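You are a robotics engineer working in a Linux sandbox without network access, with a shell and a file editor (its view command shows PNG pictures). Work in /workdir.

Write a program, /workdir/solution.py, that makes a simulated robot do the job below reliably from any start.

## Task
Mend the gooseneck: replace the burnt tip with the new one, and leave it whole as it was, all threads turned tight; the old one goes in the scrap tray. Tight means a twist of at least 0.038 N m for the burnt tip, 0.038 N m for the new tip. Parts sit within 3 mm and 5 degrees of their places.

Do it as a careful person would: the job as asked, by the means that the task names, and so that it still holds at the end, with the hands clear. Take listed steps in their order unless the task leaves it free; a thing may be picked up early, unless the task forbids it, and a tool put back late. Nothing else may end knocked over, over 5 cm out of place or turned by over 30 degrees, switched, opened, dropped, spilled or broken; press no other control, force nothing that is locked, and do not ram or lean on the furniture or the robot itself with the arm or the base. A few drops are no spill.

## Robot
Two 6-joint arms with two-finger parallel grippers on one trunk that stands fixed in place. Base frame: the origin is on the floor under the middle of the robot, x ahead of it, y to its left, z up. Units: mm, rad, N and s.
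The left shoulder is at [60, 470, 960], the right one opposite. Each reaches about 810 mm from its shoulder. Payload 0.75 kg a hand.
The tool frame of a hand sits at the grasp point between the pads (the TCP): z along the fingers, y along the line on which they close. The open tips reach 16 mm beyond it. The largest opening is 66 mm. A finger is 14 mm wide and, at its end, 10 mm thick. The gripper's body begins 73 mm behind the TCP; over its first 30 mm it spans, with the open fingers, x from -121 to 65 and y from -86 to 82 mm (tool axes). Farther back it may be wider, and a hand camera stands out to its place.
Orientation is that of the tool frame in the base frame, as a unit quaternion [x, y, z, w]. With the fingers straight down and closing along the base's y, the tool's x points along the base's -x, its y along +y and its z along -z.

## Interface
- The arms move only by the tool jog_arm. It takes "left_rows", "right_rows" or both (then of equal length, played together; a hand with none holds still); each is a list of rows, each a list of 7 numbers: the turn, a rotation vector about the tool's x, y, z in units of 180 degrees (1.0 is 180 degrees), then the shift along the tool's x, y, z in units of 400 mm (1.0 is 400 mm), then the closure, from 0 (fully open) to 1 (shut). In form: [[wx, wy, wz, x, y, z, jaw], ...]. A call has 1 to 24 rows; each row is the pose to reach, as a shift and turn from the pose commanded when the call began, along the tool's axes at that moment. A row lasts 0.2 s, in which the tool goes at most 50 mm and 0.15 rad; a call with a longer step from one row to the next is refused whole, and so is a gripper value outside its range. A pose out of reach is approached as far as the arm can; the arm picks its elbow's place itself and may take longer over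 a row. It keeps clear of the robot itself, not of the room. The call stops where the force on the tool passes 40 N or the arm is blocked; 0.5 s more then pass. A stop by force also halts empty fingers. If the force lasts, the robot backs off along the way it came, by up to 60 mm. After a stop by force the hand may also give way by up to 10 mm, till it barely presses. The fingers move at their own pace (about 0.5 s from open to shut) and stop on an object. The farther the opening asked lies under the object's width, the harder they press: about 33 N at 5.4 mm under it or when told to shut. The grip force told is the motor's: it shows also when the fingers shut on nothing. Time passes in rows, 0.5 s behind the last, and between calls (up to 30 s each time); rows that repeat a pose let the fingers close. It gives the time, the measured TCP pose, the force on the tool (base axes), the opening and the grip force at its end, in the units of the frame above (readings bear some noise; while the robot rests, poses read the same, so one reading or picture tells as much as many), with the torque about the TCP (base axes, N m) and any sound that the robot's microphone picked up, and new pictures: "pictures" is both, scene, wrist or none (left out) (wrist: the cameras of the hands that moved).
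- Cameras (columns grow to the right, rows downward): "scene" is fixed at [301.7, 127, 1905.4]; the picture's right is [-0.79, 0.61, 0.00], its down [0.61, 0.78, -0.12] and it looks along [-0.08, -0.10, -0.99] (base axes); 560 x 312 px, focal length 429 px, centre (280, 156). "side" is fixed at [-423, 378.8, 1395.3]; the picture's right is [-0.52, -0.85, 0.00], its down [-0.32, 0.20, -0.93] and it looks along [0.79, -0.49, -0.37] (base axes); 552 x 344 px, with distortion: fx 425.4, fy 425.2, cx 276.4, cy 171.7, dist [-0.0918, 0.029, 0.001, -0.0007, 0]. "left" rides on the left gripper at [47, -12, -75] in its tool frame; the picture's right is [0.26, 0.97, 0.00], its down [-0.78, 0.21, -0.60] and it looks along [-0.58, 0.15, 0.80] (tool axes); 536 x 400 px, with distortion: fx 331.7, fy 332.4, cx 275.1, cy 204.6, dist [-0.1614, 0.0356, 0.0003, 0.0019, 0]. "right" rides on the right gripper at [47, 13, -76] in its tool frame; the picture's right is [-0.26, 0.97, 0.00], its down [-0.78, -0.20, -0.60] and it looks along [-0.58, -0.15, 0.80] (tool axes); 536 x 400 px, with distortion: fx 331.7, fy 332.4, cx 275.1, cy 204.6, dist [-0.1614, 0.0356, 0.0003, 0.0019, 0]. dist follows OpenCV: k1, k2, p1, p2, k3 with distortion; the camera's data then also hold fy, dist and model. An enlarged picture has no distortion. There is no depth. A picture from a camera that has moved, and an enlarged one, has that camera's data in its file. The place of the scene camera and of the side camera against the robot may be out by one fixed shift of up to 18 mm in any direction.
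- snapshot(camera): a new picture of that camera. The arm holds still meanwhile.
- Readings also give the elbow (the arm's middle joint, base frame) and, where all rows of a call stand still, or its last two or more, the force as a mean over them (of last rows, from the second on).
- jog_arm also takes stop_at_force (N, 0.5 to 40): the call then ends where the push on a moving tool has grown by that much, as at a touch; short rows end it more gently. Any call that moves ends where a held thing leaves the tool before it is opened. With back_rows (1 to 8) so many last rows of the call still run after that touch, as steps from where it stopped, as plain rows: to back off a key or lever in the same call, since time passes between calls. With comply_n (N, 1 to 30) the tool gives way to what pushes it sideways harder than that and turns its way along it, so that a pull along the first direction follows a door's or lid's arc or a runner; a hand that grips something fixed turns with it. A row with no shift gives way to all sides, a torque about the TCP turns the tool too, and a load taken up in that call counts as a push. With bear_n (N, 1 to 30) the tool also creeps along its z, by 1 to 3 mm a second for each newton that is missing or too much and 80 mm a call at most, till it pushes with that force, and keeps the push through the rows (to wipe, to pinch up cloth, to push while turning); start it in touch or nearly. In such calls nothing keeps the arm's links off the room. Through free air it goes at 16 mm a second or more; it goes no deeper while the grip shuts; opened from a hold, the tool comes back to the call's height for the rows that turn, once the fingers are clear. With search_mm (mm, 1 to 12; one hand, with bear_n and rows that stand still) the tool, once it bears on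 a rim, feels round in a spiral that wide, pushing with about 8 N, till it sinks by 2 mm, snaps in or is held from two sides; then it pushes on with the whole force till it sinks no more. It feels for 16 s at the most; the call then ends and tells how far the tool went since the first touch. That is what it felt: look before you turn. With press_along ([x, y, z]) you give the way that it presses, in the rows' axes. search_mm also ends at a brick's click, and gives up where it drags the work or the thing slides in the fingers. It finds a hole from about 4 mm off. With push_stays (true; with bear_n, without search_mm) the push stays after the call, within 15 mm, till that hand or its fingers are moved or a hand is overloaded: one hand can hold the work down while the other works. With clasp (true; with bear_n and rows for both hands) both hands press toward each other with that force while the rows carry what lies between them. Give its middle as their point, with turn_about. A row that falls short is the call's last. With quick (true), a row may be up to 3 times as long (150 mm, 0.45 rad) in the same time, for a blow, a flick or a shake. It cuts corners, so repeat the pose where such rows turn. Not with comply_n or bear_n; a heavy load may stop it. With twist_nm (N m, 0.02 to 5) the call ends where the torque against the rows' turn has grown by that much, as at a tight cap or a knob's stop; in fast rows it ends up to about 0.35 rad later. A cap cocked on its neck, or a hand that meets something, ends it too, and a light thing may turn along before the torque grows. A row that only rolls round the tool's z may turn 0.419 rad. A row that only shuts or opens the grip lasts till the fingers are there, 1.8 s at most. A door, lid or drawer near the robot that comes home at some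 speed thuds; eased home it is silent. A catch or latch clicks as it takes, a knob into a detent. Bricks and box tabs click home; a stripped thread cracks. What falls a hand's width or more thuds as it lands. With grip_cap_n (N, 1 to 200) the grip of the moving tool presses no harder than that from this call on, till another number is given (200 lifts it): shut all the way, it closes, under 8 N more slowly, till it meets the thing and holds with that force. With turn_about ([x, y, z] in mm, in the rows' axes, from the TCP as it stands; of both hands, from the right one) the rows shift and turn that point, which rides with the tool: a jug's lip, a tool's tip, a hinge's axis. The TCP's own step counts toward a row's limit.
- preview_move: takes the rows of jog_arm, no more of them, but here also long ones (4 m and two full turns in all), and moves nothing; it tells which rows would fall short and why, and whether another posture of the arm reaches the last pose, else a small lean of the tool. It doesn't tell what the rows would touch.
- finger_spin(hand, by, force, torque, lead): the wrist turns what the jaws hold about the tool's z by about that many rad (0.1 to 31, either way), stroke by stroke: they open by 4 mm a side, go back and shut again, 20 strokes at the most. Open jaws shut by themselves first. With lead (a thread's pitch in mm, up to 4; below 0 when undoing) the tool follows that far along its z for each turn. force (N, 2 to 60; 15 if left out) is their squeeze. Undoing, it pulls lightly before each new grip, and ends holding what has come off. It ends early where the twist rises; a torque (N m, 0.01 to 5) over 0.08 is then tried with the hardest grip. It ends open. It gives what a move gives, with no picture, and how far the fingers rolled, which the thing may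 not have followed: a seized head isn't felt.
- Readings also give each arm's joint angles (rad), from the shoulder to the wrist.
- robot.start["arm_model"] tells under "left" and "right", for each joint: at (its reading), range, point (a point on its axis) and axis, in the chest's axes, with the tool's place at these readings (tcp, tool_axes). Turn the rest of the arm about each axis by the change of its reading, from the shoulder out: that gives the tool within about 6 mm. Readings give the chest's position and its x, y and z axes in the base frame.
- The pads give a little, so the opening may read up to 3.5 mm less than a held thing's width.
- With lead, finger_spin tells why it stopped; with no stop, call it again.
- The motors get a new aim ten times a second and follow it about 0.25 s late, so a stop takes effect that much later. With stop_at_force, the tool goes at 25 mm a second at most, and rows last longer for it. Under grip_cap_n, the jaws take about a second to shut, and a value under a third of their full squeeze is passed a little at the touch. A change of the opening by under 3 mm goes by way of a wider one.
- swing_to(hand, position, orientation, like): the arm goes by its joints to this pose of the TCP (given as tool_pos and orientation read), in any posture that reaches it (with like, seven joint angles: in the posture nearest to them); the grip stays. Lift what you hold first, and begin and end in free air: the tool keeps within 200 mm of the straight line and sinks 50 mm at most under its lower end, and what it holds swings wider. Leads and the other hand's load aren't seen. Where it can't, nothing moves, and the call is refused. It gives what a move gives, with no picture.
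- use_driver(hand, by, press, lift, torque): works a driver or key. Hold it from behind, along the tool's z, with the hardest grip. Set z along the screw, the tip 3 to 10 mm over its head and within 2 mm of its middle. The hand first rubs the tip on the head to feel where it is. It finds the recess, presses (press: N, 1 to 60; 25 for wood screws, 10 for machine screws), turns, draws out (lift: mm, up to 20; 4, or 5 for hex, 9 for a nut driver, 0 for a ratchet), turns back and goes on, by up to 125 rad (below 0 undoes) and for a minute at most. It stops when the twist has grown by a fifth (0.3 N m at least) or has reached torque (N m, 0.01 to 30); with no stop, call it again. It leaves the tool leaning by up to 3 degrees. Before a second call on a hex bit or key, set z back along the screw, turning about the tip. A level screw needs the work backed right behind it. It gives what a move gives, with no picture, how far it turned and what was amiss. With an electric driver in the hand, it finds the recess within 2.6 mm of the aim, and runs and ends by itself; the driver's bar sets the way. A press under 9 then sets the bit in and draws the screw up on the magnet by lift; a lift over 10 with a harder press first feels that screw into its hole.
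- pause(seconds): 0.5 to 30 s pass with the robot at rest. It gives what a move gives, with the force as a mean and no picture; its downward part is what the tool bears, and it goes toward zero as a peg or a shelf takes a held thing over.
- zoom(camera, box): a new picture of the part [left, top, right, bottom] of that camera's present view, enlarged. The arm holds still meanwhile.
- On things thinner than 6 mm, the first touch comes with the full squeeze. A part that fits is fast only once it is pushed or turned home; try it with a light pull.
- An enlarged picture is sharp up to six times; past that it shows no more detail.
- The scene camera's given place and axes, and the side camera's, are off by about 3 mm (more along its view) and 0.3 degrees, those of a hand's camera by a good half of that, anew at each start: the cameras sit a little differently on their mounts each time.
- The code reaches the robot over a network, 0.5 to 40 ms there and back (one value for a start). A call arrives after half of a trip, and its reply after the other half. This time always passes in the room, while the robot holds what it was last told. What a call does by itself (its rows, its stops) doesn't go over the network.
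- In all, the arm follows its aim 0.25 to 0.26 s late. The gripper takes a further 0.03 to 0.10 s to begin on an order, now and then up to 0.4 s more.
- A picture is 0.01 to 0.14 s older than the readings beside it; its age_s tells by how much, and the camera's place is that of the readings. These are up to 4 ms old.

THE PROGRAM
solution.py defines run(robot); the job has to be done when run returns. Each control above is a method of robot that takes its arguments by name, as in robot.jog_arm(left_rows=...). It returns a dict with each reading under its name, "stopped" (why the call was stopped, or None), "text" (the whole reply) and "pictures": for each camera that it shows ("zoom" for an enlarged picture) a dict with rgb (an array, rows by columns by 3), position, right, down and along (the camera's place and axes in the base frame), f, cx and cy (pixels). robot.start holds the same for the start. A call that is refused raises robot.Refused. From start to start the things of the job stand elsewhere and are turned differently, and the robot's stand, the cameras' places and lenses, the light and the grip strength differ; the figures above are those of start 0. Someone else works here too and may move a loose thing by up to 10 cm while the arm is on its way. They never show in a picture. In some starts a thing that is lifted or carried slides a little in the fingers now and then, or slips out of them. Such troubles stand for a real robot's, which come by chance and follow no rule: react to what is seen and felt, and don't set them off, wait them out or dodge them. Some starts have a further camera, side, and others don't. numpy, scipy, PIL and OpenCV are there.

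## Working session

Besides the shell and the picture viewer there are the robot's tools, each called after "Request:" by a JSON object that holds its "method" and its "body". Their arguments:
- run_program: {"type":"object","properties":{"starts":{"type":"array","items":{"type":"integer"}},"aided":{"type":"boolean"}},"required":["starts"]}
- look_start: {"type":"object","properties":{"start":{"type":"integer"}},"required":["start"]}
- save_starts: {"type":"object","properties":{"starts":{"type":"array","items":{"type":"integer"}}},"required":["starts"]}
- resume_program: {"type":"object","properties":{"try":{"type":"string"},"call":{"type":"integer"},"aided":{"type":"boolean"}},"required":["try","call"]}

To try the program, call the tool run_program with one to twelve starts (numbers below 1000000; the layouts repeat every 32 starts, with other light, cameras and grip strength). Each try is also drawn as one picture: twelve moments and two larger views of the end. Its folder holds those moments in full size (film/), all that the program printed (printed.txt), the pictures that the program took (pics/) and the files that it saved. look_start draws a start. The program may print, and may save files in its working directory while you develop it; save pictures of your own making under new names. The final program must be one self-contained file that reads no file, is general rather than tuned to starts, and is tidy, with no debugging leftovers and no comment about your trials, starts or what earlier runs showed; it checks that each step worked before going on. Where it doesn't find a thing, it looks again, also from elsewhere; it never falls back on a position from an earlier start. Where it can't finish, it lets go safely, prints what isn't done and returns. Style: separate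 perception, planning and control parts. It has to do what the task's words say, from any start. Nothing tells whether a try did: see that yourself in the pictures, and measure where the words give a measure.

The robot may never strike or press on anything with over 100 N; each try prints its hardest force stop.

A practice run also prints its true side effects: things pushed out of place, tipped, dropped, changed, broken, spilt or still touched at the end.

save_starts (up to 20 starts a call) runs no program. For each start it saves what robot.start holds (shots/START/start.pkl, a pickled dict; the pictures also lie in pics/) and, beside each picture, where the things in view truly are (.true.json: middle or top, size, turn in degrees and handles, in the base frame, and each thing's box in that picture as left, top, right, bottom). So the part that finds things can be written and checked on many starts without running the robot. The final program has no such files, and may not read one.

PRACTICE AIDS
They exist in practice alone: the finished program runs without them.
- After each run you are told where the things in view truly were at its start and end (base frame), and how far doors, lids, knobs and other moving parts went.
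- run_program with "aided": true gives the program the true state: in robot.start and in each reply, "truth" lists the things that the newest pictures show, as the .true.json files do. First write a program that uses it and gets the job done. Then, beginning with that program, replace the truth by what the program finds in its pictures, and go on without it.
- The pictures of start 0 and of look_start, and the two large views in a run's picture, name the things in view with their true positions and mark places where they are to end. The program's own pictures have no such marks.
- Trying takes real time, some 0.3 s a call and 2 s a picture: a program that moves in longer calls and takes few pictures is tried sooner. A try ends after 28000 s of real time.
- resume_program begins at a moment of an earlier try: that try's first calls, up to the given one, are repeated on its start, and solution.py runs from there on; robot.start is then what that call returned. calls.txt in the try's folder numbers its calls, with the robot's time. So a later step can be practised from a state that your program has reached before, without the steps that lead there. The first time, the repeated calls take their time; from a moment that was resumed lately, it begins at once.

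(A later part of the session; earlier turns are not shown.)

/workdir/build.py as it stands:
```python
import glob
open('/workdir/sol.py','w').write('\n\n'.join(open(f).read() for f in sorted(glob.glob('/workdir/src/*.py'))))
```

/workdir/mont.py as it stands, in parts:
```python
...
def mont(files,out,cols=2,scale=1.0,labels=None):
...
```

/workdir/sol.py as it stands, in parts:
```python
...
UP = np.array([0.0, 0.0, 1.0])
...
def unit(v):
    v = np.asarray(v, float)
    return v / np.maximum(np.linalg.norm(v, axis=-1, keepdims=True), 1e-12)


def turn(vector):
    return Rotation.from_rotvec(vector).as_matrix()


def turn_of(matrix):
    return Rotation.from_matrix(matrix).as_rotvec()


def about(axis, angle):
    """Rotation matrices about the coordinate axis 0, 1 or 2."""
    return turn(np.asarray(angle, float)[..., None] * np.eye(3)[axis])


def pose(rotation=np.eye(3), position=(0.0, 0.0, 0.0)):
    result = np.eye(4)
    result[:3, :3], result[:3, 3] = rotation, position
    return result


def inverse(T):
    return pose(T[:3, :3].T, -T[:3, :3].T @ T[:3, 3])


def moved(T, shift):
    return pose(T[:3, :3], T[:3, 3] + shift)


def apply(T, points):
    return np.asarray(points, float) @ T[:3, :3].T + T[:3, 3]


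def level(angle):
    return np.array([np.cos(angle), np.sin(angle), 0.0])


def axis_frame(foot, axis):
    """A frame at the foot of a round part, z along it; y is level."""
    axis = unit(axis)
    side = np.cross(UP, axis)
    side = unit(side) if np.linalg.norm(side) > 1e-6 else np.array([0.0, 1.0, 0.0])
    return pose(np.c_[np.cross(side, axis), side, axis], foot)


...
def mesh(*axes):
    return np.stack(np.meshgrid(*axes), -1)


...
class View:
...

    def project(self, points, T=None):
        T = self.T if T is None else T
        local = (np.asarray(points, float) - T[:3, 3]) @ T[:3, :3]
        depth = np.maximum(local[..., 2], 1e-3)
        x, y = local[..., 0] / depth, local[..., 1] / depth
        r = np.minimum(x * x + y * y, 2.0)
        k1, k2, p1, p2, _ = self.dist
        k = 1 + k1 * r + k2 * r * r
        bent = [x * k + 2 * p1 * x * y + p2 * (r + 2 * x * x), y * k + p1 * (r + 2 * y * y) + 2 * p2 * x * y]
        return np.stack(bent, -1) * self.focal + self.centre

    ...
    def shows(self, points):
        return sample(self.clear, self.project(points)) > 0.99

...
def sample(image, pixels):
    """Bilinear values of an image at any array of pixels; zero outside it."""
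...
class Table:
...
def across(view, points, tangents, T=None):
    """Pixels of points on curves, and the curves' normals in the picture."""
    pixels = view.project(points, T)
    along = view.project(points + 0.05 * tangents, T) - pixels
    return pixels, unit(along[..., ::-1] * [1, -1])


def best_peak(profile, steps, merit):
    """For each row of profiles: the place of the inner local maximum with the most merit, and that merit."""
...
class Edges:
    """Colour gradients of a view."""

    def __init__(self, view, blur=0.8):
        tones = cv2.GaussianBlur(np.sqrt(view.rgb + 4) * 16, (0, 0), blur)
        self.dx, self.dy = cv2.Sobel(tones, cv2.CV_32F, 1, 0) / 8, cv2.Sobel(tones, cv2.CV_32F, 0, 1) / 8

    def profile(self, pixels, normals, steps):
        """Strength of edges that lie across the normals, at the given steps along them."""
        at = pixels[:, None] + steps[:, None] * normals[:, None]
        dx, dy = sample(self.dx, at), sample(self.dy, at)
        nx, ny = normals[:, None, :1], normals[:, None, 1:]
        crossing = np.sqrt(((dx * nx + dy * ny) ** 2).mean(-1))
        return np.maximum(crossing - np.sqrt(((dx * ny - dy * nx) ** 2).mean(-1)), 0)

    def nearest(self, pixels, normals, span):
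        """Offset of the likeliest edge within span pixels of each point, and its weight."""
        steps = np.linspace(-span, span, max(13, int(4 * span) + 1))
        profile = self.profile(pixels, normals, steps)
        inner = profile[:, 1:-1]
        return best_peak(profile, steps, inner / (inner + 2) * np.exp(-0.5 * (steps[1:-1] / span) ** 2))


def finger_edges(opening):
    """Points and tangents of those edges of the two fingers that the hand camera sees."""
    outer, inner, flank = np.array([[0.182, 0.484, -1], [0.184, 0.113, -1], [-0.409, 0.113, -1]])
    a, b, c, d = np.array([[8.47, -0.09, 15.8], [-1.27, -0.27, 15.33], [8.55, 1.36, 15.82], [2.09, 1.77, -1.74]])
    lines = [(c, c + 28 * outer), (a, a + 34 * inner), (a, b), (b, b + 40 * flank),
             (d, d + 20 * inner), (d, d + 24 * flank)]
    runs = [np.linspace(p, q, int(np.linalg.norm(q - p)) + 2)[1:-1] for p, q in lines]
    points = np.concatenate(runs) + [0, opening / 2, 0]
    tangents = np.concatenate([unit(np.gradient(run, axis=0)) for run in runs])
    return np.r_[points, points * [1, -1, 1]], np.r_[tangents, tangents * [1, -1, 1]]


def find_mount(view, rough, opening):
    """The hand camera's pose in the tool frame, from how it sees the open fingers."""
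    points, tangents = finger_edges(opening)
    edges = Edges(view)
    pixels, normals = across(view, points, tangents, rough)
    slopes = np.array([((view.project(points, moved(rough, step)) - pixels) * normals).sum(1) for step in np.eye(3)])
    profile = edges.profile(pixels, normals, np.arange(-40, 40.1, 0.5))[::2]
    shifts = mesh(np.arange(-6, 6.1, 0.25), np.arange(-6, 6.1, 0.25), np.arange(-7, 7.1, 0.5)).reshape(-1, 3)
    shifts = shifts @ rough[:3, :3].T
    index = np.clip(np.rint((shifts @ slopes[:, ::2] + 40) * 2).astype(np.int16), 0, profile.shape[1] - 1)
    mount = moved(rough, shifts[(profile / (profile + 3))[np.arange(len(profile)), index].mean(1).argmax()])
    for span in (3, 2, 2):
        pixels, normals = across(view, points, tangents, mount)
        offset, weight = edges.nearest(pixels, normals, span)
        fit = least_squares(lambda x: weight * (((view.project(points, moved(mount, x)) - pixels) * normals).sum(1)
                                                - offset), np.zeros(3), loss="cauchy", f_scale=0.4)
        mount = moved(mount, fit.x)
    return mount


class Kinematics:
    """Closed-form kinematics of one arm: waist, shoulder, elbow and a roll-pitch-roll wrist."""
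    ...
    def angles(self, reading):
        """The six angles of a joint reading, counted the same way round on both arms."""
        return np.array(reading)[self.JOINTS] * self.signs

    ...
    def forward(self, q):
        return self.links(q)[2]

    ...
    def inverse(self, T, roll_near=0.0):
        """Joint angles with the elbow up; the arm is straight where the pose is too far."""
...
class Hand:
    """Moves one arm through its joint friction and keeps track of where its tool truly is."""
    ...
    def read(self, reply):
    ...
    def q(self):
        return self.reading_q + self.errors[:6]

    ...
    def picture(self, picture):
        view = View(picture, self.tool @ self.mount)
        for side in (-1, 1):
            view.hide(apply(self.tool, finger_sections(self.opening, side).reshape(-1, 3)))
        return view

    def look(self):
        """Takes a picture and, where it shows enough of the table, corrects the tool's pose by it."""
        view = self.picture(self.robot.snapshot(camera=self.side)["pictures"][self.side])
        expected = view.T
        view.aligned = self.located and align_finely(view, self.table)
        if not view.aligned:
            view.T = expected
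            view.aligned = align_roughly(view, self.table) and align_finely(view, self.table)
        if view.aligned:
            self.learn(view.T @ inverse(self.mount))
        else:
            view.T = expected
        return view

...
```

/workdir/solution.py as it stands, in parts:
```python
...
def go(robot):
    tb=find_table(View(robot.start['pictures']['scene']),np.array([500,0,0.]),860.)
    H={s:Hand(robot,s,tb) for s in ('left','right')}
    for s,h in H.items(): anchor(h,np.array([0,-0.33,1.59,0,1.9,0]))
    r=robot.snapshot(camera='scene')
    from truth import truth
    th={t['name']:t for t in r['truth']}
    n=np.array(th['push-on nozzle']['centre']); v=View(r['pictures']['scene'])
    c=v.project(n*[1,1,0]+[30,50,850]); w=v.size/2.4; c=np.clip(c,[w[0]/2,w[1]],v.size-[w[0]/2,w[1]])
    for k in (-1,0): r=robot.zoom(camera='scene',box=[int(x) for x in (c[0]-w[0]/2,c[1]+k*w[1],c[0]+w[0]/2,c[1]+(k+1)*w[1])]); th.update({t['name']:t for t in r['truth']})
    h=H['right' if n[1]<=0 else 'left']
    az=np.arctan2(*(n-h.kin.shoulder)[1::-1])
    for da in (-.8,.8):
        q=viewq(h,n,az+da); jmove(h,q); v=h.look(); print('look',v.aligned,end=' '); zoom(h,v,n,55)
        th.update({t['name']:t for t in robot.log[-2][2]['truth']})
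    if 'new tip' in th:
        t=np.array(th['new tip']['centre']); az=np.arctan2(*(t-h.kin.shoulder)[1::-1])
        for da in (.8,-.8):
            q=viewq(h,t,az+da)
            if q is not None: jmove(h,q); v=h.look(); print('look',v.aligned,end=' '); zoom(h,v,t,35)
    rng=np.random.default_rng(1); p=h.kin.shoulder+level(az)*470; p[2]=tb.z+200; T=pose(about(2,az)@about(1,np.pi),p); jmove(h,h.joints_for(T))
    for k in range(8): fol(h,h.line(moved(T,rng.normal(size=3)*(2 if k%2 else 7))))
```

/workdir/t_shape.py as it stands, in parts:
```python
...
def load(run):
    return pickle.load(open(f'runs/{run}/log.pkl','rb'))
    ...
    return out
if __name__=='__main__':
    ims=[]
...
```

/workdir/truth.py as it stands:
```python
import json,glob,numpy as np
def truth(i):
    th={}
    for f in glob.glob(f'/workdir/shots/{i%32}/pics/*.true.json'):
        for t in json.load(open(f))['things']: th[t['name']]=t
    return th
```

```bash
cd /workdir; cat > t_rec2.py <<'E'
from sol import *
import pickle,glob
np.set_printoptions(precision=1,suppress=True,linewidth=200)
for run in ('018_start33','018_start39'):
    log=pickle.load(open(f'runs/{run}/log.pkl','rb')); kin=Kinematics(log[0][2],'right'); cmd=None
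    for name,kw,rep in log[1:]:
        if name=='swing_to' and kw['hand']=='right': cmd=pose(Rotation.from_quat(kw['orientation']).as_matrix(),kw['position'])
        elif name=='jog_arm':
            r=np.array(kw['right_rows'][-1]); cmd=cmd@pose(turn(r[:3]*np.pi),r[3:6]*400)
        else: continue
        T=pose(Rotation.from_quat(rep['right_orientation']).as_matrix(),rep['right_tool_pos']); q=kin.angles(rep['right_joint angles']); F=kin.forward(q)
        A=about(2,q[0]).T
        print(name[:3],len(kw.get('right_rows',[])),'%.1f'%rep['clock'],'fk-read',A@(F[:3,3]-T[:3,3]),'read-cmd',A@(T[:3,3]-cmd[:3,3]),A@turn_of(T[:3,:3]@cmd[:3,:3].T)*1e3,'dq',(q-kin.inverse(cmd,q[5]))*1e3,'dqT',(kin.inverse(T,q[5])-kin.inverse(cmd,q[5]))*1e3)
    print(rep['text'])
E
python3 t_rec2.py
```

```text
swi 0 3.7 fk-read [-0.3 -0.1  0.1] read-cmd [ 3.2  1.3 -3.9] [ 0.1 15.6  2. ] dq [ 5. 16.  0.  0.  1.  3.] dqT [ 5.2 16.1  0.1  0.2 -0.6  3.3]
jog 14 7.2 fk-read [ 0.2  0.2 -0.3] read-cmd [ 0.3  0.7 -7.5] [ 1.5 21.7  0.9] dq [ 0.9 15.   7.6  2.8  0.2 -0.3] dqT [ 1.1 13.6  8.5  1.5 -0.4  0.3]
jog 24 13.9 fk-read [-0.1  0.1  0.1] read-cmd [ 1.2 -0.8 -6. ] [-0.2 17.6 -4.5] dq [-1.1 12.7  5.9 -2.  -2.9  2.2] dqT [-2.4 14.2  4.5 -0.3 -1.3  2. ]
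jog 5 15.7 fk-read [-0.1  0.4  0.2] read-cmd [-0.5  0.4 -9.3] [ 2.9 24.5 -2.7] dq [ 0.7 14.  13.   2.5 -3.4  2.6] dqT [-0.4 14.9 12.6  2.8 -3.1  2. ]
jog 24 21.3 fk-read [0.  0.3 0.1] read-cmd [-3.3  0.2 -6.9] [ 3.8 15.3  2. ] dq [-1.  -2.7 26.2  4.6 -9.4 -4. ] dqT [-1.5 -1.9 25.4  3.9 -8.  -3.6]
jog 1 22.0 fk-read [-0.5  0.4 -0. ] read-cmd [-1.3  1.  -8.7] [ 0.7 19.4  1.7] dq [ 1.7  7.3 18.2  3.1 -4.4  1. ] dqT [ 2.   7.9 17.3  0.7 -5.7  0.1]
jog 15 25.7 fk-read [-0.1  0.2  0.1] read-cmd [ 0.2 -0.9 -9.4] [ 1.6 27.8 -0.8] dq [-1.7 20.2 -0.6  0.4  9.9 -0.9] dqT [-2.7 19.   1.8  1.7  7.1 -1.2]
jog 4 27.1 fk-read [-0.2 -0.2 -0.2] read-cmd [-1.   0.2 -7.7] [-0.8 26.2  1.3] dq [-0.1 12.7  6.2  0.4  7.6 -1.3] dqT [ 0.8 13.5  4.1 -0.7  8.5 -0.1]
jog 4 28.4 fk-read [-0.  -0.1 -0.1] read-cmd [  1.9   0.5 -13.3] [-0.3 28.   0.9] dq [ 1.6 25.6  4.7 -1.6 -0.7 -0.5] dqT [ 1.2 24.5  6.2 -0.3 -2.7  0.1]
jog 4 29.7 fk-read [-0.3 -0.2  0.6] read-cmd [  1.1   1.5 -10.9] [-1.5 23.9  0.2] dq [ 3.4 19.5  3.7 -1.6  2.3  3.3] dqT [ 3.8 18.9  6.7 -1.7 -1.9  3.3]
jog 4 31.1 fk-read [-0.5  0.1  0.1] read-cmd [  1.4   0.1 -12.2] [ 0.4 24.1 -1.3] dq [ 1.  18.6 11.2 -1.6 -4.3  1.9] dqT [-0.  19.4 10.5  0.3 -5.9  1. ]
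jog 4 32.5 fk-read [-0.4  0.4 -0.4] read-cmd [  1.5  -0.1 -14. ] [-1.1 26.1  2.3] dq [ 1.5 22.2 13.4 -1.6 -7.  -1.7] dqT [ 0.4 22.  12.5 -1.2 -8.2 -2.6]
jog 4 33.8 fk-read [-0.3  0.2  0.5] read-cmd [ 0.1 -0.1 -9.9] [-3.4 25.4 -1. ] dq [ 1.9 16.5  5.2 -3.6  4.8  0.7] dqT [ 1.3 16.6  6.7 -3.5  2.   2. ]
jog 4 35.2 fk-read [ 0.3  0.6 -0.3] read-cmd [  1.   -0.3 -12.7] [-2.2 28.8 -0.1] dq [ 2.  23.4  6.9 -3.6 -0.8  0.9] dqT [ 0.3 21.7  8.7 -2.3 -1.6  0. ]
jog 4 36.5 fk-read [-0.   0.3 -0.3] read-cmd [-1.3 -1.4 -9.3] [ 0.4 23.8 -4.3] dq [-1.6 11.1 14.4 -1.6  1.1 -0.7] dqT [-3.1  8.8 17.1  0.3 -2.2  1.1]
clock: 36.5
left_tool_pos: [301.1, 469.6, 1152.3]
left_orientation: [-0.001, 1.0, 0.0, -0.015]
left_wrist_force: [-0.1, -0.2, 0.3]
left_wrist_torque: [0.02, -0.05, 0.0]
left_gripper_width: 66.1
left_gripper_force: 0.0
left_joint angles: [0.002, -0.325, 0.0, 1.595, 0.0, 1.904, 0.002]
left_elbow: [23.9, 471.2, 1263.9]
right_tool_pos: [395.9, -143.9, 1054.7]
right_orientation: [-0.396, 0.918, 0.031, -0.006]
right_wrist_force: [-0.1, 0.1, -0.7]
right_wrist_torque: [-0.04, 0.12, 0.03]
right_gripper_width: 66.0
right_gripper_force: 0.1
right_joint angles: [0.745, 0.391, 0.0, 1.049, 0.061, 1.695, -0.065]
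right_elbow: [185.2, -353.7, 1217.7]
right joints allow a turn about the tool's z of: [2.967, -2.967]
chest position: [-0.2, 0.1, 960.0]
chest axes: [[1.0, 0.0, 0.0], [0.0, 1.0, 0.0], [0.0, 0.0, 1.0]]
swi 0 3.0 fk-read [-0.2  0.3  0.2] read-cmd [ 3.9  0.4 -4.2] [-4.  11.6 -2. ] dq [ 5. 14.  2. -3. -6.  5.] dqT [ 4.8 15.5  1.4 -4.  -5.3  5.5]
jog 14 6.4 fk-read [-0.3  0.1 -0.2] read-cmd [-0.6  0.9 -5.8] [ 0.5 23.4  0.4] dq [ 2.8 12.7  4.4 -0.1  8.4  3. ] dqT [ 2.2 12.2  4.5  0.4  6.8  1.7]
jog 24 13.0 fk-read [-0.  -0.4  0.3] read-cmd [-0.5 -0.3 -6.9] [-0.6 25.4 -1.6] dq [-0.7 12.6  7.8 -2.4  3.  -0.1] dqT [-0.5 14.   7.4 -0.6  4.   1.1]
jog 6 14.8 fk-read [-0.  -0.  -0.3] read-cmd [-0.2  1.6 -6.6] [-0.5 20.2  0.7] dq [ 4.6 14.4  4.4 -1.1  3.5  4.1] dqT [ 4.5 13.1  5.  -0.8  2.1  3.8]
jog 24 20.4 fk-read [ 0.1  0.  -0.7] read-cmd [-2.5  0.1 -6.8] [ 7.3 15.2  2.8] dq [-3.5  1.6 21.7  8.6 -7.3 -6.8] dqT [-3.2  0.5 21.1  7.7 -6.7 -5.3]
jog 1 21.2 fk-read [-0.1  0.1 -0.1] read-cmd [-1.1  1.  -8.2] [ 5.  21.8  2.3] dq [-0.8 11.6  9.7  7.1  2.7 -3.8] dqT [-0.1 10.2 11.5  5.1 -0.  -2.1]
jog 15 24.9 fk-read [-0.3  0.2 -0.3] read-cmd [ 2.5 -1.3 -7.9] [-0.4 20.9 -0. ] dq [ -2.9  24.3 -11.1   1.5   9.3  -2.6] dqT [ -2.6  24.2 -11.8  -0.3   8.4  -2.7]
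jog 4 26.2 fk-read [-0.  -0.2  0.2] read-cmd [ 0.2 -0.1 -7.8] [-0.7 21.   0.2] dq [-0.5 14.1  2.6 -0.5  3.8 -0.2] dqT [ 0.1 14.5  2.7 -0.7  3.8 -0.2]
jog 4 27.6 fk-read [-0.4  0.1 -0.2] read-cmd [  0.8  -0.9 -13.9] [ 1.  33.  -0.1] dq [-2.4 23.9  9.3  1.5  1.3 -2.2] dqT [-2.4 24.6  7.5  1.2  0.9 -2.2]
jog 4 28.9 fk-read [-0.1  0.1 -0. ] read-cmd [  0.5  -2.4 -12.5] [-2.3 29.9 -0.1] dq [-3.8 21.1  8.2 -2.5  1.2 -4.5] dqT [-4.1 20.8  8.6 -2.1  0.4 -4.3]
jog 4 30.2 fk-read [-0.  -0.2 -0.3] read-cmd [  0.1  -2.3 -12.8] [-0.  29.1 -1.9] dq [-5.2 17.7 15.6 -0.5 -4.8 -3.9] dqT [-5.  18.5 13.4  0.2 -2.8 -3.1]
jog 4 31.5 fk-read [ 0.3  0.1 -0.3] read-cmd [  1.4  -1.5 -14.8] [-2.  29.8 -2.3] dq [-2.7 26.3  9.2 -0.5 -5.  -0.5] dqT [-2.3 24.6 10.9 -1.9 -5.7 -0.1]
jog 4 32.9 fk-read [ 0.2  0.4 -0.3] read-cmd [-0.5 -1.7 -8. ] [ 0.9 24.7 -4.5] dq [-3.4 15.4  3.   1.5  6.1 -1.2] dqT [-4.  14.8  2.9  0.9  7.   0.5]
jog 4 34.2 fk-read [-0.   0.3  0.2] read-cmd [ -0.1  -0.4 -14.6] [-1.9 29.8 -2.1] dq [-0.  18.7 18.5 -0.5 -6.7  2.2] dqT [-0.  18.2 20.  -2.  -8.4  2.1]
jog 4 35.5 fk-read [-0.  -0.   0.5] read-cmd [-0.2 -0.6 -8.9] [-1.4 25.4  2.6] dq [-1.  14.6  4.6 -0.5  4.4 -4.8] dqT [-0.6 16.   4.  -1.2  5.3 -3.5]
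clock: 35.5
left_tool_pos: [301.2, 470.6, 1152.4]
left_orientation: [0.0, 1.0, 0.0, -0.015]
left_wrist_force: [-0.3, 0.2, 0.2]
left_wrist_torque: [-0.05, -0.02, -0.01]
left_gripper_width: 66.2
left_gripper_force: 0.0
left_joint angles: [-0.002, -0.325, 0.0, 1.595, 0.0, 1.901, -0.003]
left_elbow: [21.0, 471.9, 1264.2]
right_tool_pos: [432.5, -177.9, 1051.2]
right_orientation: [-0.358, 0.933, -0.001, 0.018]
right_wrist_force: [1.2, 1.8, 1.7]
right_wrist_torque: [-0.11, 0.06, 0.01]
right_gripper_width: 66.1
right_gripper_force: 0.0
right_joint angles: [0.67, 0.387, 0.0, 1.063, -0.012, 1.656, -0.065]
right_elbow: [191.8, -365.1, 1215.2]
right joints allow a turn about the tool's z of: [2.967, -2.967]
chest position: [0.0, -0.0, 959.9]
chest axes: [[1.0, 0.0, 0.0], [0.0, 1.0, 0.0], [0.0, 0.0, 1.0]]
```

```bash
cd /workdir; ls runs/018_start33/pics | head -30; python3 - <<'E'
import pickle,cv2,mont,numpy as np
ims=[]
for r in (33,43,54,42):
    log=pickle.load(open(f'runs/018_start{r}/log.pkl','rb'))
    z=[rep['pictures']['zoom']['rgb'][...,::-1] for n,kw,rep in log if n=='zoom' and kw['camera']=='scene']
    print(z[0].shape)
    ims.append(np.vstack(z))
mont.mont(ims,'v/a.png',2,0.8)
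E
```

```text
000_left.json
000_left.png
000_right.json
000_right.png
000_scene.json
000_scene.png
000_side.json
000_side.png
003_scene.json
003_scene.png
004_zoom.json
004_zoom.png
005_zoom.json
005_zoom.png
007_right.json
007_right.png
008_zoom.json
008_zoom.png
011_right.json
011_right.png
012_zoom.json
012_zoom.png
014_right.json
014_right.png
015_zoom.json
015_zoom.png
019_right.json
019_right.png
020_zoom.json
020_zoom.png
(312, 560, 3)
(312, 560, 3)
(312, 560, 3)
(312, 560, 3)
```

View /workdir/v/a.png

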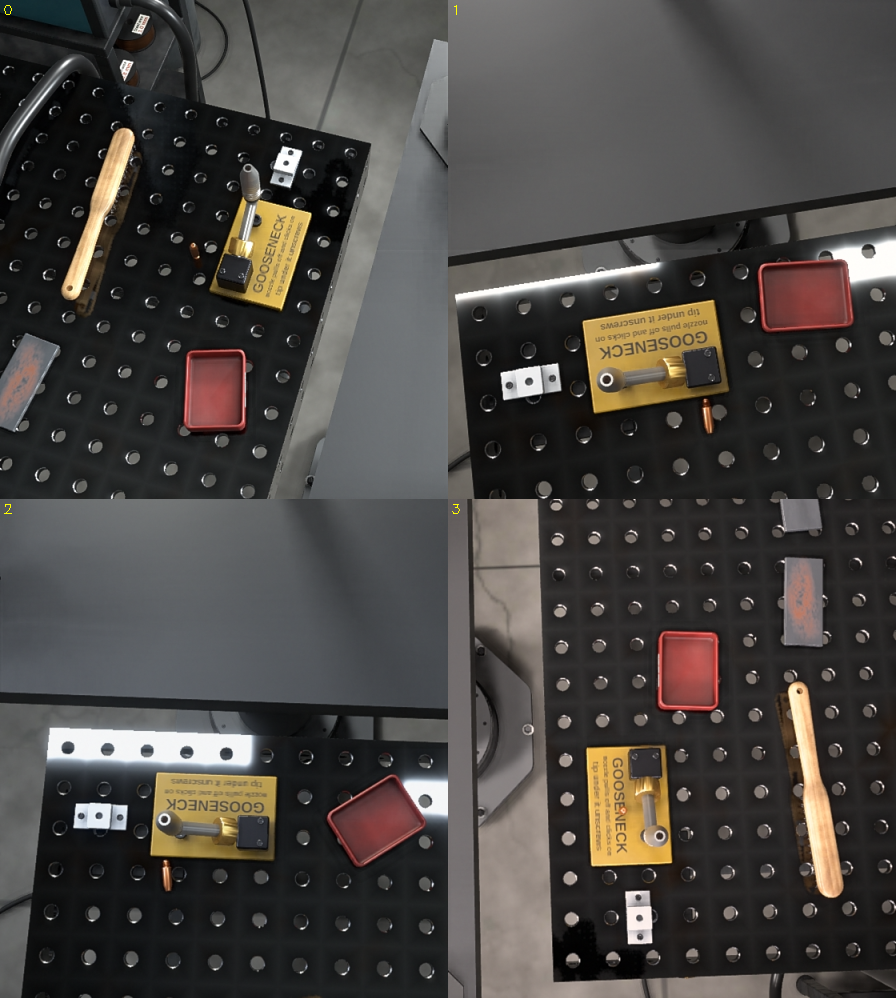

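```bash
cd /workdir; python3 - <<'E'
import pickle,cv2,mont,numpy as np
ims=[]
for r in (33,43,42,57):
    log=pickle.load(open(f'runs/018_start{r}/log.pkl','rb'))
    z=[rep['pictures']['zoom']['rgb'][...,::-1] for n,kw,rep in log if n=='zoom' and kw['camera']!='scene']
    ims+=z
mont.mont(ims,'v/a.png',4,0.62)
E
```

```text
(no output)
```

View /workdir/v/a.png

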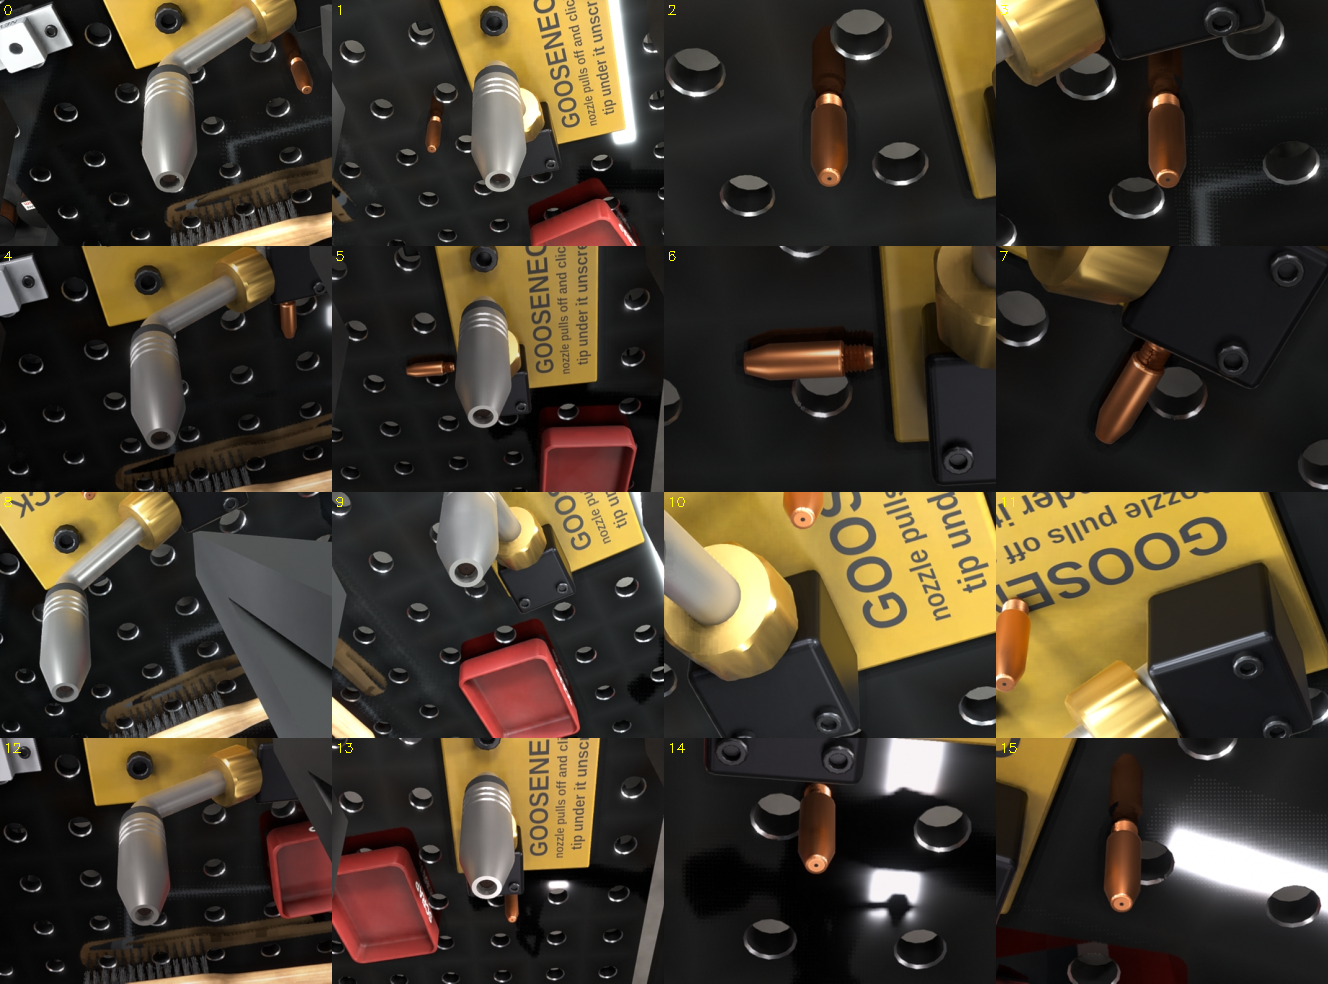

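```bash
cd /workdir; python3 - <<'E'
from truth import truth
import numpy as np,pickle
from sol import *
np.set_printoptions(precision=1,suppress=True,linewidth=200)
for k,t in truth(5).items(): print(k,{a:b for a,b in t.items() if a not in('name','box')})
for i in range(32):
    t=truth(i); n=np.array(t['push-on nozzle']['centre'])
    print(i,n[:2],'|',' '.join(f"{k[:7]} {np.round(np.array(v['centre'])-n*[1,1,0]-[0,0,850])}" for k,v in t.items() if 'centre' in v and any(s in k for s in('new','tray','holder','brush'))).replace('. ',' ').replace('  ',' '))
k=Kinematics(pickle.load(open('shots/0/start.pkl','rb')),'right'); print(k.upper,k.fore,k.hand,k.straight,k.limits)
E
```

```text
new tip {'centre': [439.0, -168.0, 868.0], 'size': [10.0, 10.0, 36.0], 'yaw': -96.0, 'tilt': 0, 'foot_top_z': [850.0, 886.0]}
push-on nozzle {'centre': [350.0, -100.0, 975.0], 'size': [24.0, 24.0, 65.0], 'yaw': -90.0, 'tilt': 0, 'foot_top_z': [942.0, 1007.0]}
burnt tip {'centre': [350.0, -100.0, 986.0], 'size': [10.0, 10.0, 36.0], 'yaw': -90.0, 'tilt': 0, 'foot_top_z': [968.0, 1004.0]}
scrap {'top': [416.0, 105.0, 854.0], 'size': [94.0, 69.0], 'yaw': -99.0}
scrap tray {'centre': [416.0, 105.0, 862.0], 'size': [100.0, 75.0, 24.0], 'yaw': -99.0, 'tilt': 0, 'foot_top_z': [850.0, 874.0]}
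wire brush {'centre': [560.0, -50.0, 870.0], 'size': [266.0, 30.0, 40.0], 'yaw': -85.0, 'tilt': 0, 'foot_top_z': [850.0, 890.0], 'handles': [[553.0, 26.0, 883.0]]}
steel test strip {'centre': [575.0, 200.0, 853.0], 'size': [120.0, 50.0, 6.0], 'yaw': -95.0, 'tilt': 0, 'foot_top_z': [850.0, 856.0]}
0 [350.   0.] | new tip [-96 51 18.] scrap t [ 24 188 12.] wire br [210 50 20.]
1 [ 350. -200.] | new tip [65 70 18.] wire br [210 50 20.]
2 [350. -50.] | new tip [-87 -92 18.] scrap t [ 77 165 12.] wire br [210 50 20.]
3 [ 400. -100.] | new tip [-103  11  18.] scrap t [ 38 212 12.]
4 [ 350. -100.] | new tip [113 130 18.] scrap t [ 43 212 12.] wire br [210 50 20.]
5 [ 350. -100.] | new tip [ 89 -68 18.] scrap t [ 66 205 12.] wire br [210 50 20.]
6 [ 350. -150.] | new tip [-90 58  5.] scrap t [102 -37 12.] wire br [210 50 20.]
7 [ 350. -200.] | new tip [103 48 18.] scrap t [ 69 126 12.] wire br [210 50 20.]
8 [400.  50.] | new tip [-53 -75 18.] scrap t [111 145 12.] wire br [210 50 20.]
9 [350. 100.] | new tip [ 63 -41 18.] scrap t [99 76 12.] wire br [210 50 20.]
10 [ 400. -250.] | new tip [-30 32 26.] wire br [210 50 20.]
11 [ 350. -100.] | new tip [52 88 5.] scrap t [-60 216 12.] wire br [210 50 20.]
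12 [350. 100.] | new tip [-86 -74 18.] scrap t [91 52 12.] wire br [210 50 20.]
13 [ 350. -100.] | new tip [123 -31 18.] scrap t [ 90 102 12.] wire br [210 50 20.]
14 [ 350. -200.] | new tip [85 66 18.] wire br [210 50 20.] scrap t [ 16 182 12.]
15 [ 350. -100.] | new tip [ 80 -73 18.] scrap t [ 73 202 12.] wire br [210 50 20.]
16 [400. -50.] | new tip [102 -68 18.] scrap t [ 44 210 12.]
17 [ 350. -150.] | new tip [ -4 -53  6.] scrap t [ 94 110 12.] wire br [210 50 20.]
18 [ 350. -100.] | new tip [-103  43  18.] scrap t [-40 236 12.] wire br [210 50 20.]
19 [ 400. -150.] | new tip [93 3 18.] scrap t [ 88 106 12.] wire br [210 50 20.]
20 [ 350. -100.] | new tip [ 84 -18 18.] scrap t [ 49 198 12.] wire br [210 50 20.]
21 [ 400. -150.] | new tip [ 92 116 18.] scrap t [-22 214 12.] wire br [210 50 20.]
22 [ 350. -100.] | new tip [ 53 -13  5.] wire br [210 50 20.] scrap t [-22 238 12.]
23 [ 400. -250.] | new tip [102 50 18.] scrap t [-35 240 12.] wire br [210 50 20.]
24 [ 350. -100.] | new tip [-65 -72 18.] wire br [210 50 20.] scrap t [ 46 200 12.]
25 [350. -50.] | new tip [-11 139 18.] scrap t [ 96 143 12.] wire br [210 50 20.]
26 [ 350. -100.] | new tip [106  5 18.] scrap t [ 70 190 12.] wire br [210 50 20.]
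27 [ 400. -250.] | new tip [54 68 18.] scrap t [ -3 171 12.] wire br [210 50 20.]
28 [ 350. -100.] | new tip [105 -69 18.] scrap t [ 66 178 12.] wire br [210 50 20.]
29 [350.   0.] | new tip [ 99 -74 18.] scrap t [-24 190 12.] wire br [210 50 20.]
30 [ 350. -200.] | new tip [ 61 -22 18.] scrap t [91 93 12.] wire br [210 50 20.]
31 [350. -50.] | new tip [-43  9 26.] scrap t [-46 224 12.] wire br [210 50 20.]
305.86964543739873 300.0078332310675 199.8170162924069 0.19609150810576967 [[-3.1  3.1]
 [-1.8  1.2]
 [ 0.   3.1]
 [-3.1  3.1]
 [-1.8  2.2]
 [-3.1  3.1]]
```

```bash
cd /workdir; cat > src/a_shapes.py <<'E'
@dataclass(frozen=True, eq=False)
class Shape:
    """A round part: its radius over the height above its foot, and the circles that show as edges."""
    heights: tuple
    radii: tuple
    rims: tuple

    @property
    def length(self):
        return self.heights[-1]

    @property
    def width(self):
        return 2 * max(self.radii)

    def radius(self, height):
        return np.interp(height, self.heights, self.radii, left=0, right=0)

    def middle(self, frame):
        return apply(frame, [0, 0, self.length / 2])

    def surface(self, frame, step=4.0):
        angle, height = mesh(np.arange(0, 2 * np.pi, 2 * step / self.width),
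                             np.linspace(0, self.length, int(self.length / step) + 2)).reshape(-1, 2).T
        return apply(frame, around(angle, self.radius(height), height))

    def outline(self, frame, eye):
        """Points and tangents of the edges that are seen from the eye."""
        eye, step = apply(inverse(frame), eye), self.length / 48
        height = np.arange(step / 2, self.length, step)
        radius = self.radius(height)
        slope = (self.radius(height + 0.01) - self.radius(height - 0.01)) / 0.02
        cosine = (radius + slope * (eye[2] - height)) / max(np.hypot(*eye[:2]), 1e-6)
        height, radius, slope, cosine = (a[abs(cosine) < 1] for a in (height, radius, slope, cosine))
        flanks = [np.arctan2(eye[1], eye[0]) + side * np.arccos(cosine) for side in (-1, 1)]
        points, tangents = [around(a, radius, height) for a in flanks], [around(a, slope, 1.0) for a in flanks]
        for height, radius in self.rims:
            angle = np.linspace(0, 2 * np.pi, int(6 * radius / step) + 4)[1:]
            points.append(around(angle, radius, height))
            tangents.append(around(angle + np.pi / 2, 1.0, 0.0))
        points, tangents = np.concatenate(points), unit(np.concatenate(tangents))
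        sight = points[:, None] + unit(eye - points)[:, None] * np.geomspace(0.5, self.length, 14)[:, None]
        seen = (np.hypot(sight[..., 0], sight[..., 1]) > self.radius(sight[..., 2]) - 0.05).all(1)
        return apply(frame, points[seen]), tangents[seen] @ frame[:3, :3].T


def around(angle, radius, height):
    return np.stack(np.broadcast_arrays(radius * np.cos(angle), radius * np.sin(angle), height), -1)


TIP = Shape((0, 1.8, 2.0, 7.9, 8.0, 29, 36), (3, 3, 3.8, 3.8, 5, 5, 3.2), ((0, 3), (8, 5), (36, 3.2)))
NOZZLE = Shape((0, 46, 65), (12, 12, 6.3), ((0, 12), (65, 6.3), (65, 4.0)))
BARE_NECK = Shape((0, 16, 16.1, 34), (8.3, 8.3, 6.65, 6.65), ((16, 8.3), (34, 6.65), (34, 4.5)))
E
cat > src/d_edges.py <<'E'
# ======================================================================================================
# Perception: fitting outlines to edges
# ======================================================================================================

class Edges:
    """Colour gradients of a view."""

    def __init__(self, view, blur=0.8):
        tones = cv2.GaussianBlur(np.sqrt(view.rgb + 4) * 16, (0, 0), blur)
        self.dx, self.dy = cv2.Sobel(tones, cv2.CV_32F, 1, 0) / 8, cv2.Sobel(tones, cv2.CV_32F, 0, 1) / 8
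        self.dx, self.dy = self.dx * view.clear[..., None], self.dy * view.clear[..., None]
        xx, yy, xy = ((a * b).mean(-1) for a, b in ((self.dx, self.dx), (self.dy, self.dy), (self.dx, self.dy)))
        self.direction = np.dstack([xx - yy, 2 * xy]) / (xx + yy + (4 / blur) ** 2)[..., None]

    def agreement(self, pixels, normals):
        """From 1 where a clear edge lies across the normal to -1 where one lies along it."""
        x, y = normals[..., 0], normals[..., 1]
        return (sample(self.direction, pixels) * np.stack([x * x - y * y, 2 * x * y], -1)).sum(-1)

    def profile(self, pixels, normals, steps):
        """Strength of edges that lie across the normals, at the given steps along them."""
        at = pixels[:, None] + steps[:, None] * normals[:, None]
        dx, dy = sample(self.dx, at), sample(self.dy, at)
        nx, ny = normals[:, None, :1], normals[:, None, 1:]
        crossing = np.sqrt(((dx * nx + dy * ny) ** 2).mean(-1))
        return np.maximum(crossing - np.sqrt(((dx * ny - dy * nx) ** 2).mean(-1)), 0)

    def nearest(self, pixels, normals, span):
        """Offset of the likeliest edge within span pixels of each point, and its weight."""
        steps = np.linspace(-span, span, max(13, int(4 * span) + 1))
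        profile = self.profile(pixels, normals, steps)
        inner = profile[:, 1:-1]
        return best_peak(profile, steps, inner / (inner + 2) * np.exp(-0.5 * (steps[1:-1] / span) ** 2))


def finger_edges(opening):
    """Points and tangents of those edges of the two fingers that the hand camera sees."""
    outer, inner, flank = np.array([[0.182, 0.484, -1], [0.184, 0.113, -1], [-0.409, 0.113, -1]])
    a, b, c, d = np.array([[8.47, -0.09, 15.8], [-1.27, -0.27, 15.33], [8.55, 1.36, 15.82], [2.09, 1.77, -1.74]])
    lines = [(c, c + 28 * outer), (a, a + 34 * inner), (a, b), (b, b + 40 * flank),
             (d, d + 20 * inner), (d, d + 24 * flank)]
    runs = [np.linspace(p, q, int(np.linalg.norm(q - p)) + 2)[1:-1] for p, q in lines]
    points = np.concatenate(runs) + [0, opening / 2, 0]
    tangents = np.concatenate([unit(np.gradient(run, axis=0)) for run in runs])
    return np.r_[points, points * [1, -1, 1]], np.r_[tangents, tangents * [1, -1, 1]]


def find_mount(view, rough, opening):
    """The hand camera's pose in the tool frame, from how it sees the open fingers."""
    points, tangents = finger_edges(opening)
    edges = Edges(view)
    pixels, normals = across(view, points, tangents, rough)
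    slopes = np.array([((view.project(points, moved(rough, step)) - pixels) * normals).sum(1) for step in np.eye(3)])
    profile = edges.profile(pixels, normals, np.arange(-40, 40.1, 0.5))[::2]
    shifts = mesh(np.arange(-6, 6.1, 0.25), np.arange(-6, 6.1, 0.25), np.arange(-7, 7.1, 0.5)).reshape(-1, 3)
    shifts = shifts @ rough[:3, :3].T
    index = np.clip(np.rint((shifts @ slopes[:, ::2] + 40) * 2).astype(np.int16), 0, profile.shape[1] - 1)
    mount = moved(rough, shifts[(profile / (profile + 3))[np.arange(len(profile)), index].mean(1).argmax()])
    for span in (3, 2, 2):
        pixels, normals = across(view, points, tangents, mount)
        offset, weight = edges.nearest(pixels, normals, span)
        fit = least_squares(lambda x: weight * (((view.project(points, moved(mount, x)) - pixels) * normals).sum(1)
                                                - offset), np.zeros(3), loss="cauchy", f_scale=0.4)
        mount = moved(mount, fit.x)
    return mount


def search_round(views, shape, frames, shifts):
    """Of all frames under all shifts, the one whose outline agrees best with the edges, and how well."""
    edges = [Edges(view, max(0.7, 0.5 * view.scale(shape.middle(frames[0])))) for view in views]
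    options = []
    for frame in frames:
        score = 0
        for view, edge in zip(views, edges):
            points, tangents = shape.outline(frame, view.eye)
            normals = across(view, points, tangents)[1]
            score = score + edge.agreement(view.project(points + shifts[:, None]), normals).mean(1) / len(views)
        options.append((moved(frame, shifts[score.argmax()]), score.max()))
    return max(options, key=lambda option: option[1])


def fit_round(views, shape, frame, basis, doubt):
    """Fits a round part's frame to the edges; doubt is how far it may shift and turn in the basis frame.

    Also gives the share of its outline on which edges were found.
    """
    scales = [view.scale(shape.middle(frame)) for view in views]
    edges = [Edges(view, max(0.8, 0.12 * scale)) for view, scale in zip(views, scales)]

    def change(x):
        return basis @ pose(turn(x[3:] * doubt[3:]), x[:3] * doubt[:3]) @ inverse(basis)

    def misfit(x):
        return np.concatenate([weight * (((view.project(apply(change(x), points)) - pixels) * normals).sum(1) - offset)
                               for view, points, pixels, normals, offset, weight in found] + [0.3 * x])

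    x = np.zeros(6)
    for span in (2.0, 1.2, 0.7, 0.5, 0.5):
        found, hits = [], []
        for view, edge, scale in zip(views, edges, scales):
            points, tangents = shape.outline(change(x) @ frame, view.eye)
            shown = view.shows(points)
            pixels, normals = across(view, points[shown], tangents[shown])
            offset, weight = edge.nearest(pixels, normals, max(span * scale, 1.5))
            found.append((view, apply(inverse(change(x)), points[shown]), pixels, normals, offset, weight / scale / span))
            hits.append((weight > 0.4) & (abs(offset) < max(0.25 * scale, 0.6)))
        x = least_squares(misfit, x, loss="cauchy", f_scale=0.25).x
    hits = np.concatenate(hits)
    return change(x) @ frame, hits.sum() / max(len(hits), 60)
E
python3 - <<'E'
s=open('/workdir/src/b_view.py').read()
s=s.replace('''    def project(self, points, T=None):''','''    def scale(self, point):
        """Pixels per millimetre at a point."""
        return self.focal[0] / max((point - self.eye) @ self.T[:3, 2], 1.0)

    def project(self, points, T=None):''')
open('/workdir/src/b_view.py','w').write(s)
E
python3 build.py
cat > t_data.py <<'E'
from sol import *
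import pickle,mont,glob,os
from truth import truth
np.set_printoptions(precision=2,suppress=True,linewidth=200)
def replay(run,tb=None):
    "aligned snapshot and zoom views in the true frame"
    log=pickle.load(open(f'runs/{run}/log.pkl','rb'))
    class R: pass
    r=R(); r.start=log[0][2]; tb=tb or Table(850.,np.zeros(2),0.); H={s:Hand(r,s,tb) for s in('left','right')}; out=[]
    for name,kw,rep in log[1:]:
        for s,h in H.items():
            if s+'_joint angles' in rep: h.read(rep)
        if kw.get('camera') in H:
            h=H[kw['camera']]
            if name=='snapshot': r.snapshot=lambda camera,rep=rep:rep; last=h.look()
            else: out.append((last,h.picture(rep['pictures']['zoom'])))
    return out
def draw(v,shape,F,col=(0,255,0),im=None):
    im=v.rgb[...,::-1].astype(np.uint8).copy() if im is None else im
    for p in v.project(shape.outline(F,v.eye)[0]): cv2.circle(im,(int(p[0]*16),int(p[1]*16)),12,col,-1,cv2.LINE_AA,4)
    return im
if __name__=='__main__':
    D={}
    for r in (33,36,39,41,42,43,54,57): D[r]=replay(f'018_start{r}')
    pickle.dump(D,open('d018.pkl','wb'))
E
python3 t_data.py
cat > t_fit.py <<'E'
from t_data import *
import time
D=pickle.load(open('d018.pkl','rb')); ims=[]; FIT=[]
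for r,V in D.items():
    t=truth(r); Z=[z for s,z in V]
    for name,shape,vs in (('push-on nozzle',NOZZLE,Z[:2]),('new tip',TIP,Z[2:])):
        if not vs: continue
        c=np.array(t[name]['centre']); c0=c+[3,-2,0]; t0=time.time()
        if t[name]['tilt']<45: fr=[pose(position=c0-UP*shape.length/2)]
        else: fr=[axis_frame(c0-level(a)*shape.length/2,level(a)) for a in np.arange(0,6.28,.26)]
        F,s=search_round(vs,shape,fr,np.c_[mesh(np.arange(-6,6.1,1),np.arange(-6,6.1,1)).reshape(-1,2),np.zeros(169)]); t1=time.time()
        F,q=fit_round(vs,shape,F,pose(position=shape.middle(F)),np.array([3,3,2,.1,.1,.1]))
        print(r,name[:7],'s %.2f q %.2f'%(s,q),shape.middle(F)-c,F[:3,2],'foot z %.2f'%F[2,3],'t %.2f %.2f'%(t1-t0,time.time()-t1))
        FIT.append((r,name,vs,F))
        if r in(33,43,42): ims+=[draw(v,shape,F) for v in vs]
pickle.dump(FIT,open('fit018.pkl','wb'))
mont.mont(ims[:8]+ims[10:11],'v/a.png',3,0.85)
E
python3 t_fit.py
```

```text
33 push-on s 0.82 q 0.78 [0.07 0.01 0.3 ] [-0.  0.  1.] foot z 942.80 t 0.07 0.19
33 new tip s 0.80 q 0.76 [0.19 0.03 0.39] [-0.01 -0.01  1.  ] foot z 850.39 t 0.07 0.18
36 push-on s 0.80 q 0.81 [0.12 0.07 0.31] [-0.  0.  1.] foot z 942.81 t 0.06 0.19
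36 new tip s 0.76 q 0.70 [-0.15 -0.22  0.75] [-0.02 -0.01  1.  ] foot z 850.75 t 0.07 0.17
39 push-on s 0.81 q 0.82 [ 0.13 -0.01  0.41] [-0. -0.  1.] foot z 942.91 t 0.06 0.18
39 new tip s 0.76 q 0.72 [ 0.05  0.16 -0.13] [-0.01 -0.    1.  ] foot z 849.87 t 0.07 0.17
41 push-on s 0.83 q 0.83 [ 0.14 -0.04  0.29] [-0.  0.  1.] foot z 942.79 t 0.06 0.18
41 new tip s 0.63 q 0.79 [ 0.79 -0.38  0.82] [-0.01  0.02  1.  ] foot z 850.82 t 0.07 0.19
42 push-on s 0.80 q 0.86 [-0.05 -0.05  0.26] [-0.  0.  1.] foot z 942.76 t 0.06 0.19
42 new tip s 0.35 q 0.91 [0.13 0.1  0.25] [-0.03  0.01  1.  ] foot z 858.26 t 0.07 0.16
43 push-on s 0.83 q 0.86 [0.1  0.1  0.37] [-0. -0.  1.] foot z 942.87 t 0.07 0.17
43 new tip s 0.56 q 0.61 [ 0.35 -0.36  0.62] [ 1.   -0.03  0.02] foot z 855.34 t 0.29 0.19
54 push-on s 0.86 q 0.77 [ 0.04 -0.    0.35] [-0.  0.  1.] foot z 942.85 t 0.07 0.18
54 new tip s 0.29 q 0.29 [ 0.06 -0.81 -0.71] [0.98 0.2  0.08] foot z 852.87 t 0.29 0.25
57 push-on s 0.86 q 0.86 [0.15 0.11 0.36] [-0. -0.  1.] foot z 942.86 t 0.07 0.18
57 new tip s 0.71 q 0.69 [-0.1  -0.2   0.75] [-0.01 -0.    1.  ] foot z 850.75 t 0.07 0.20
```

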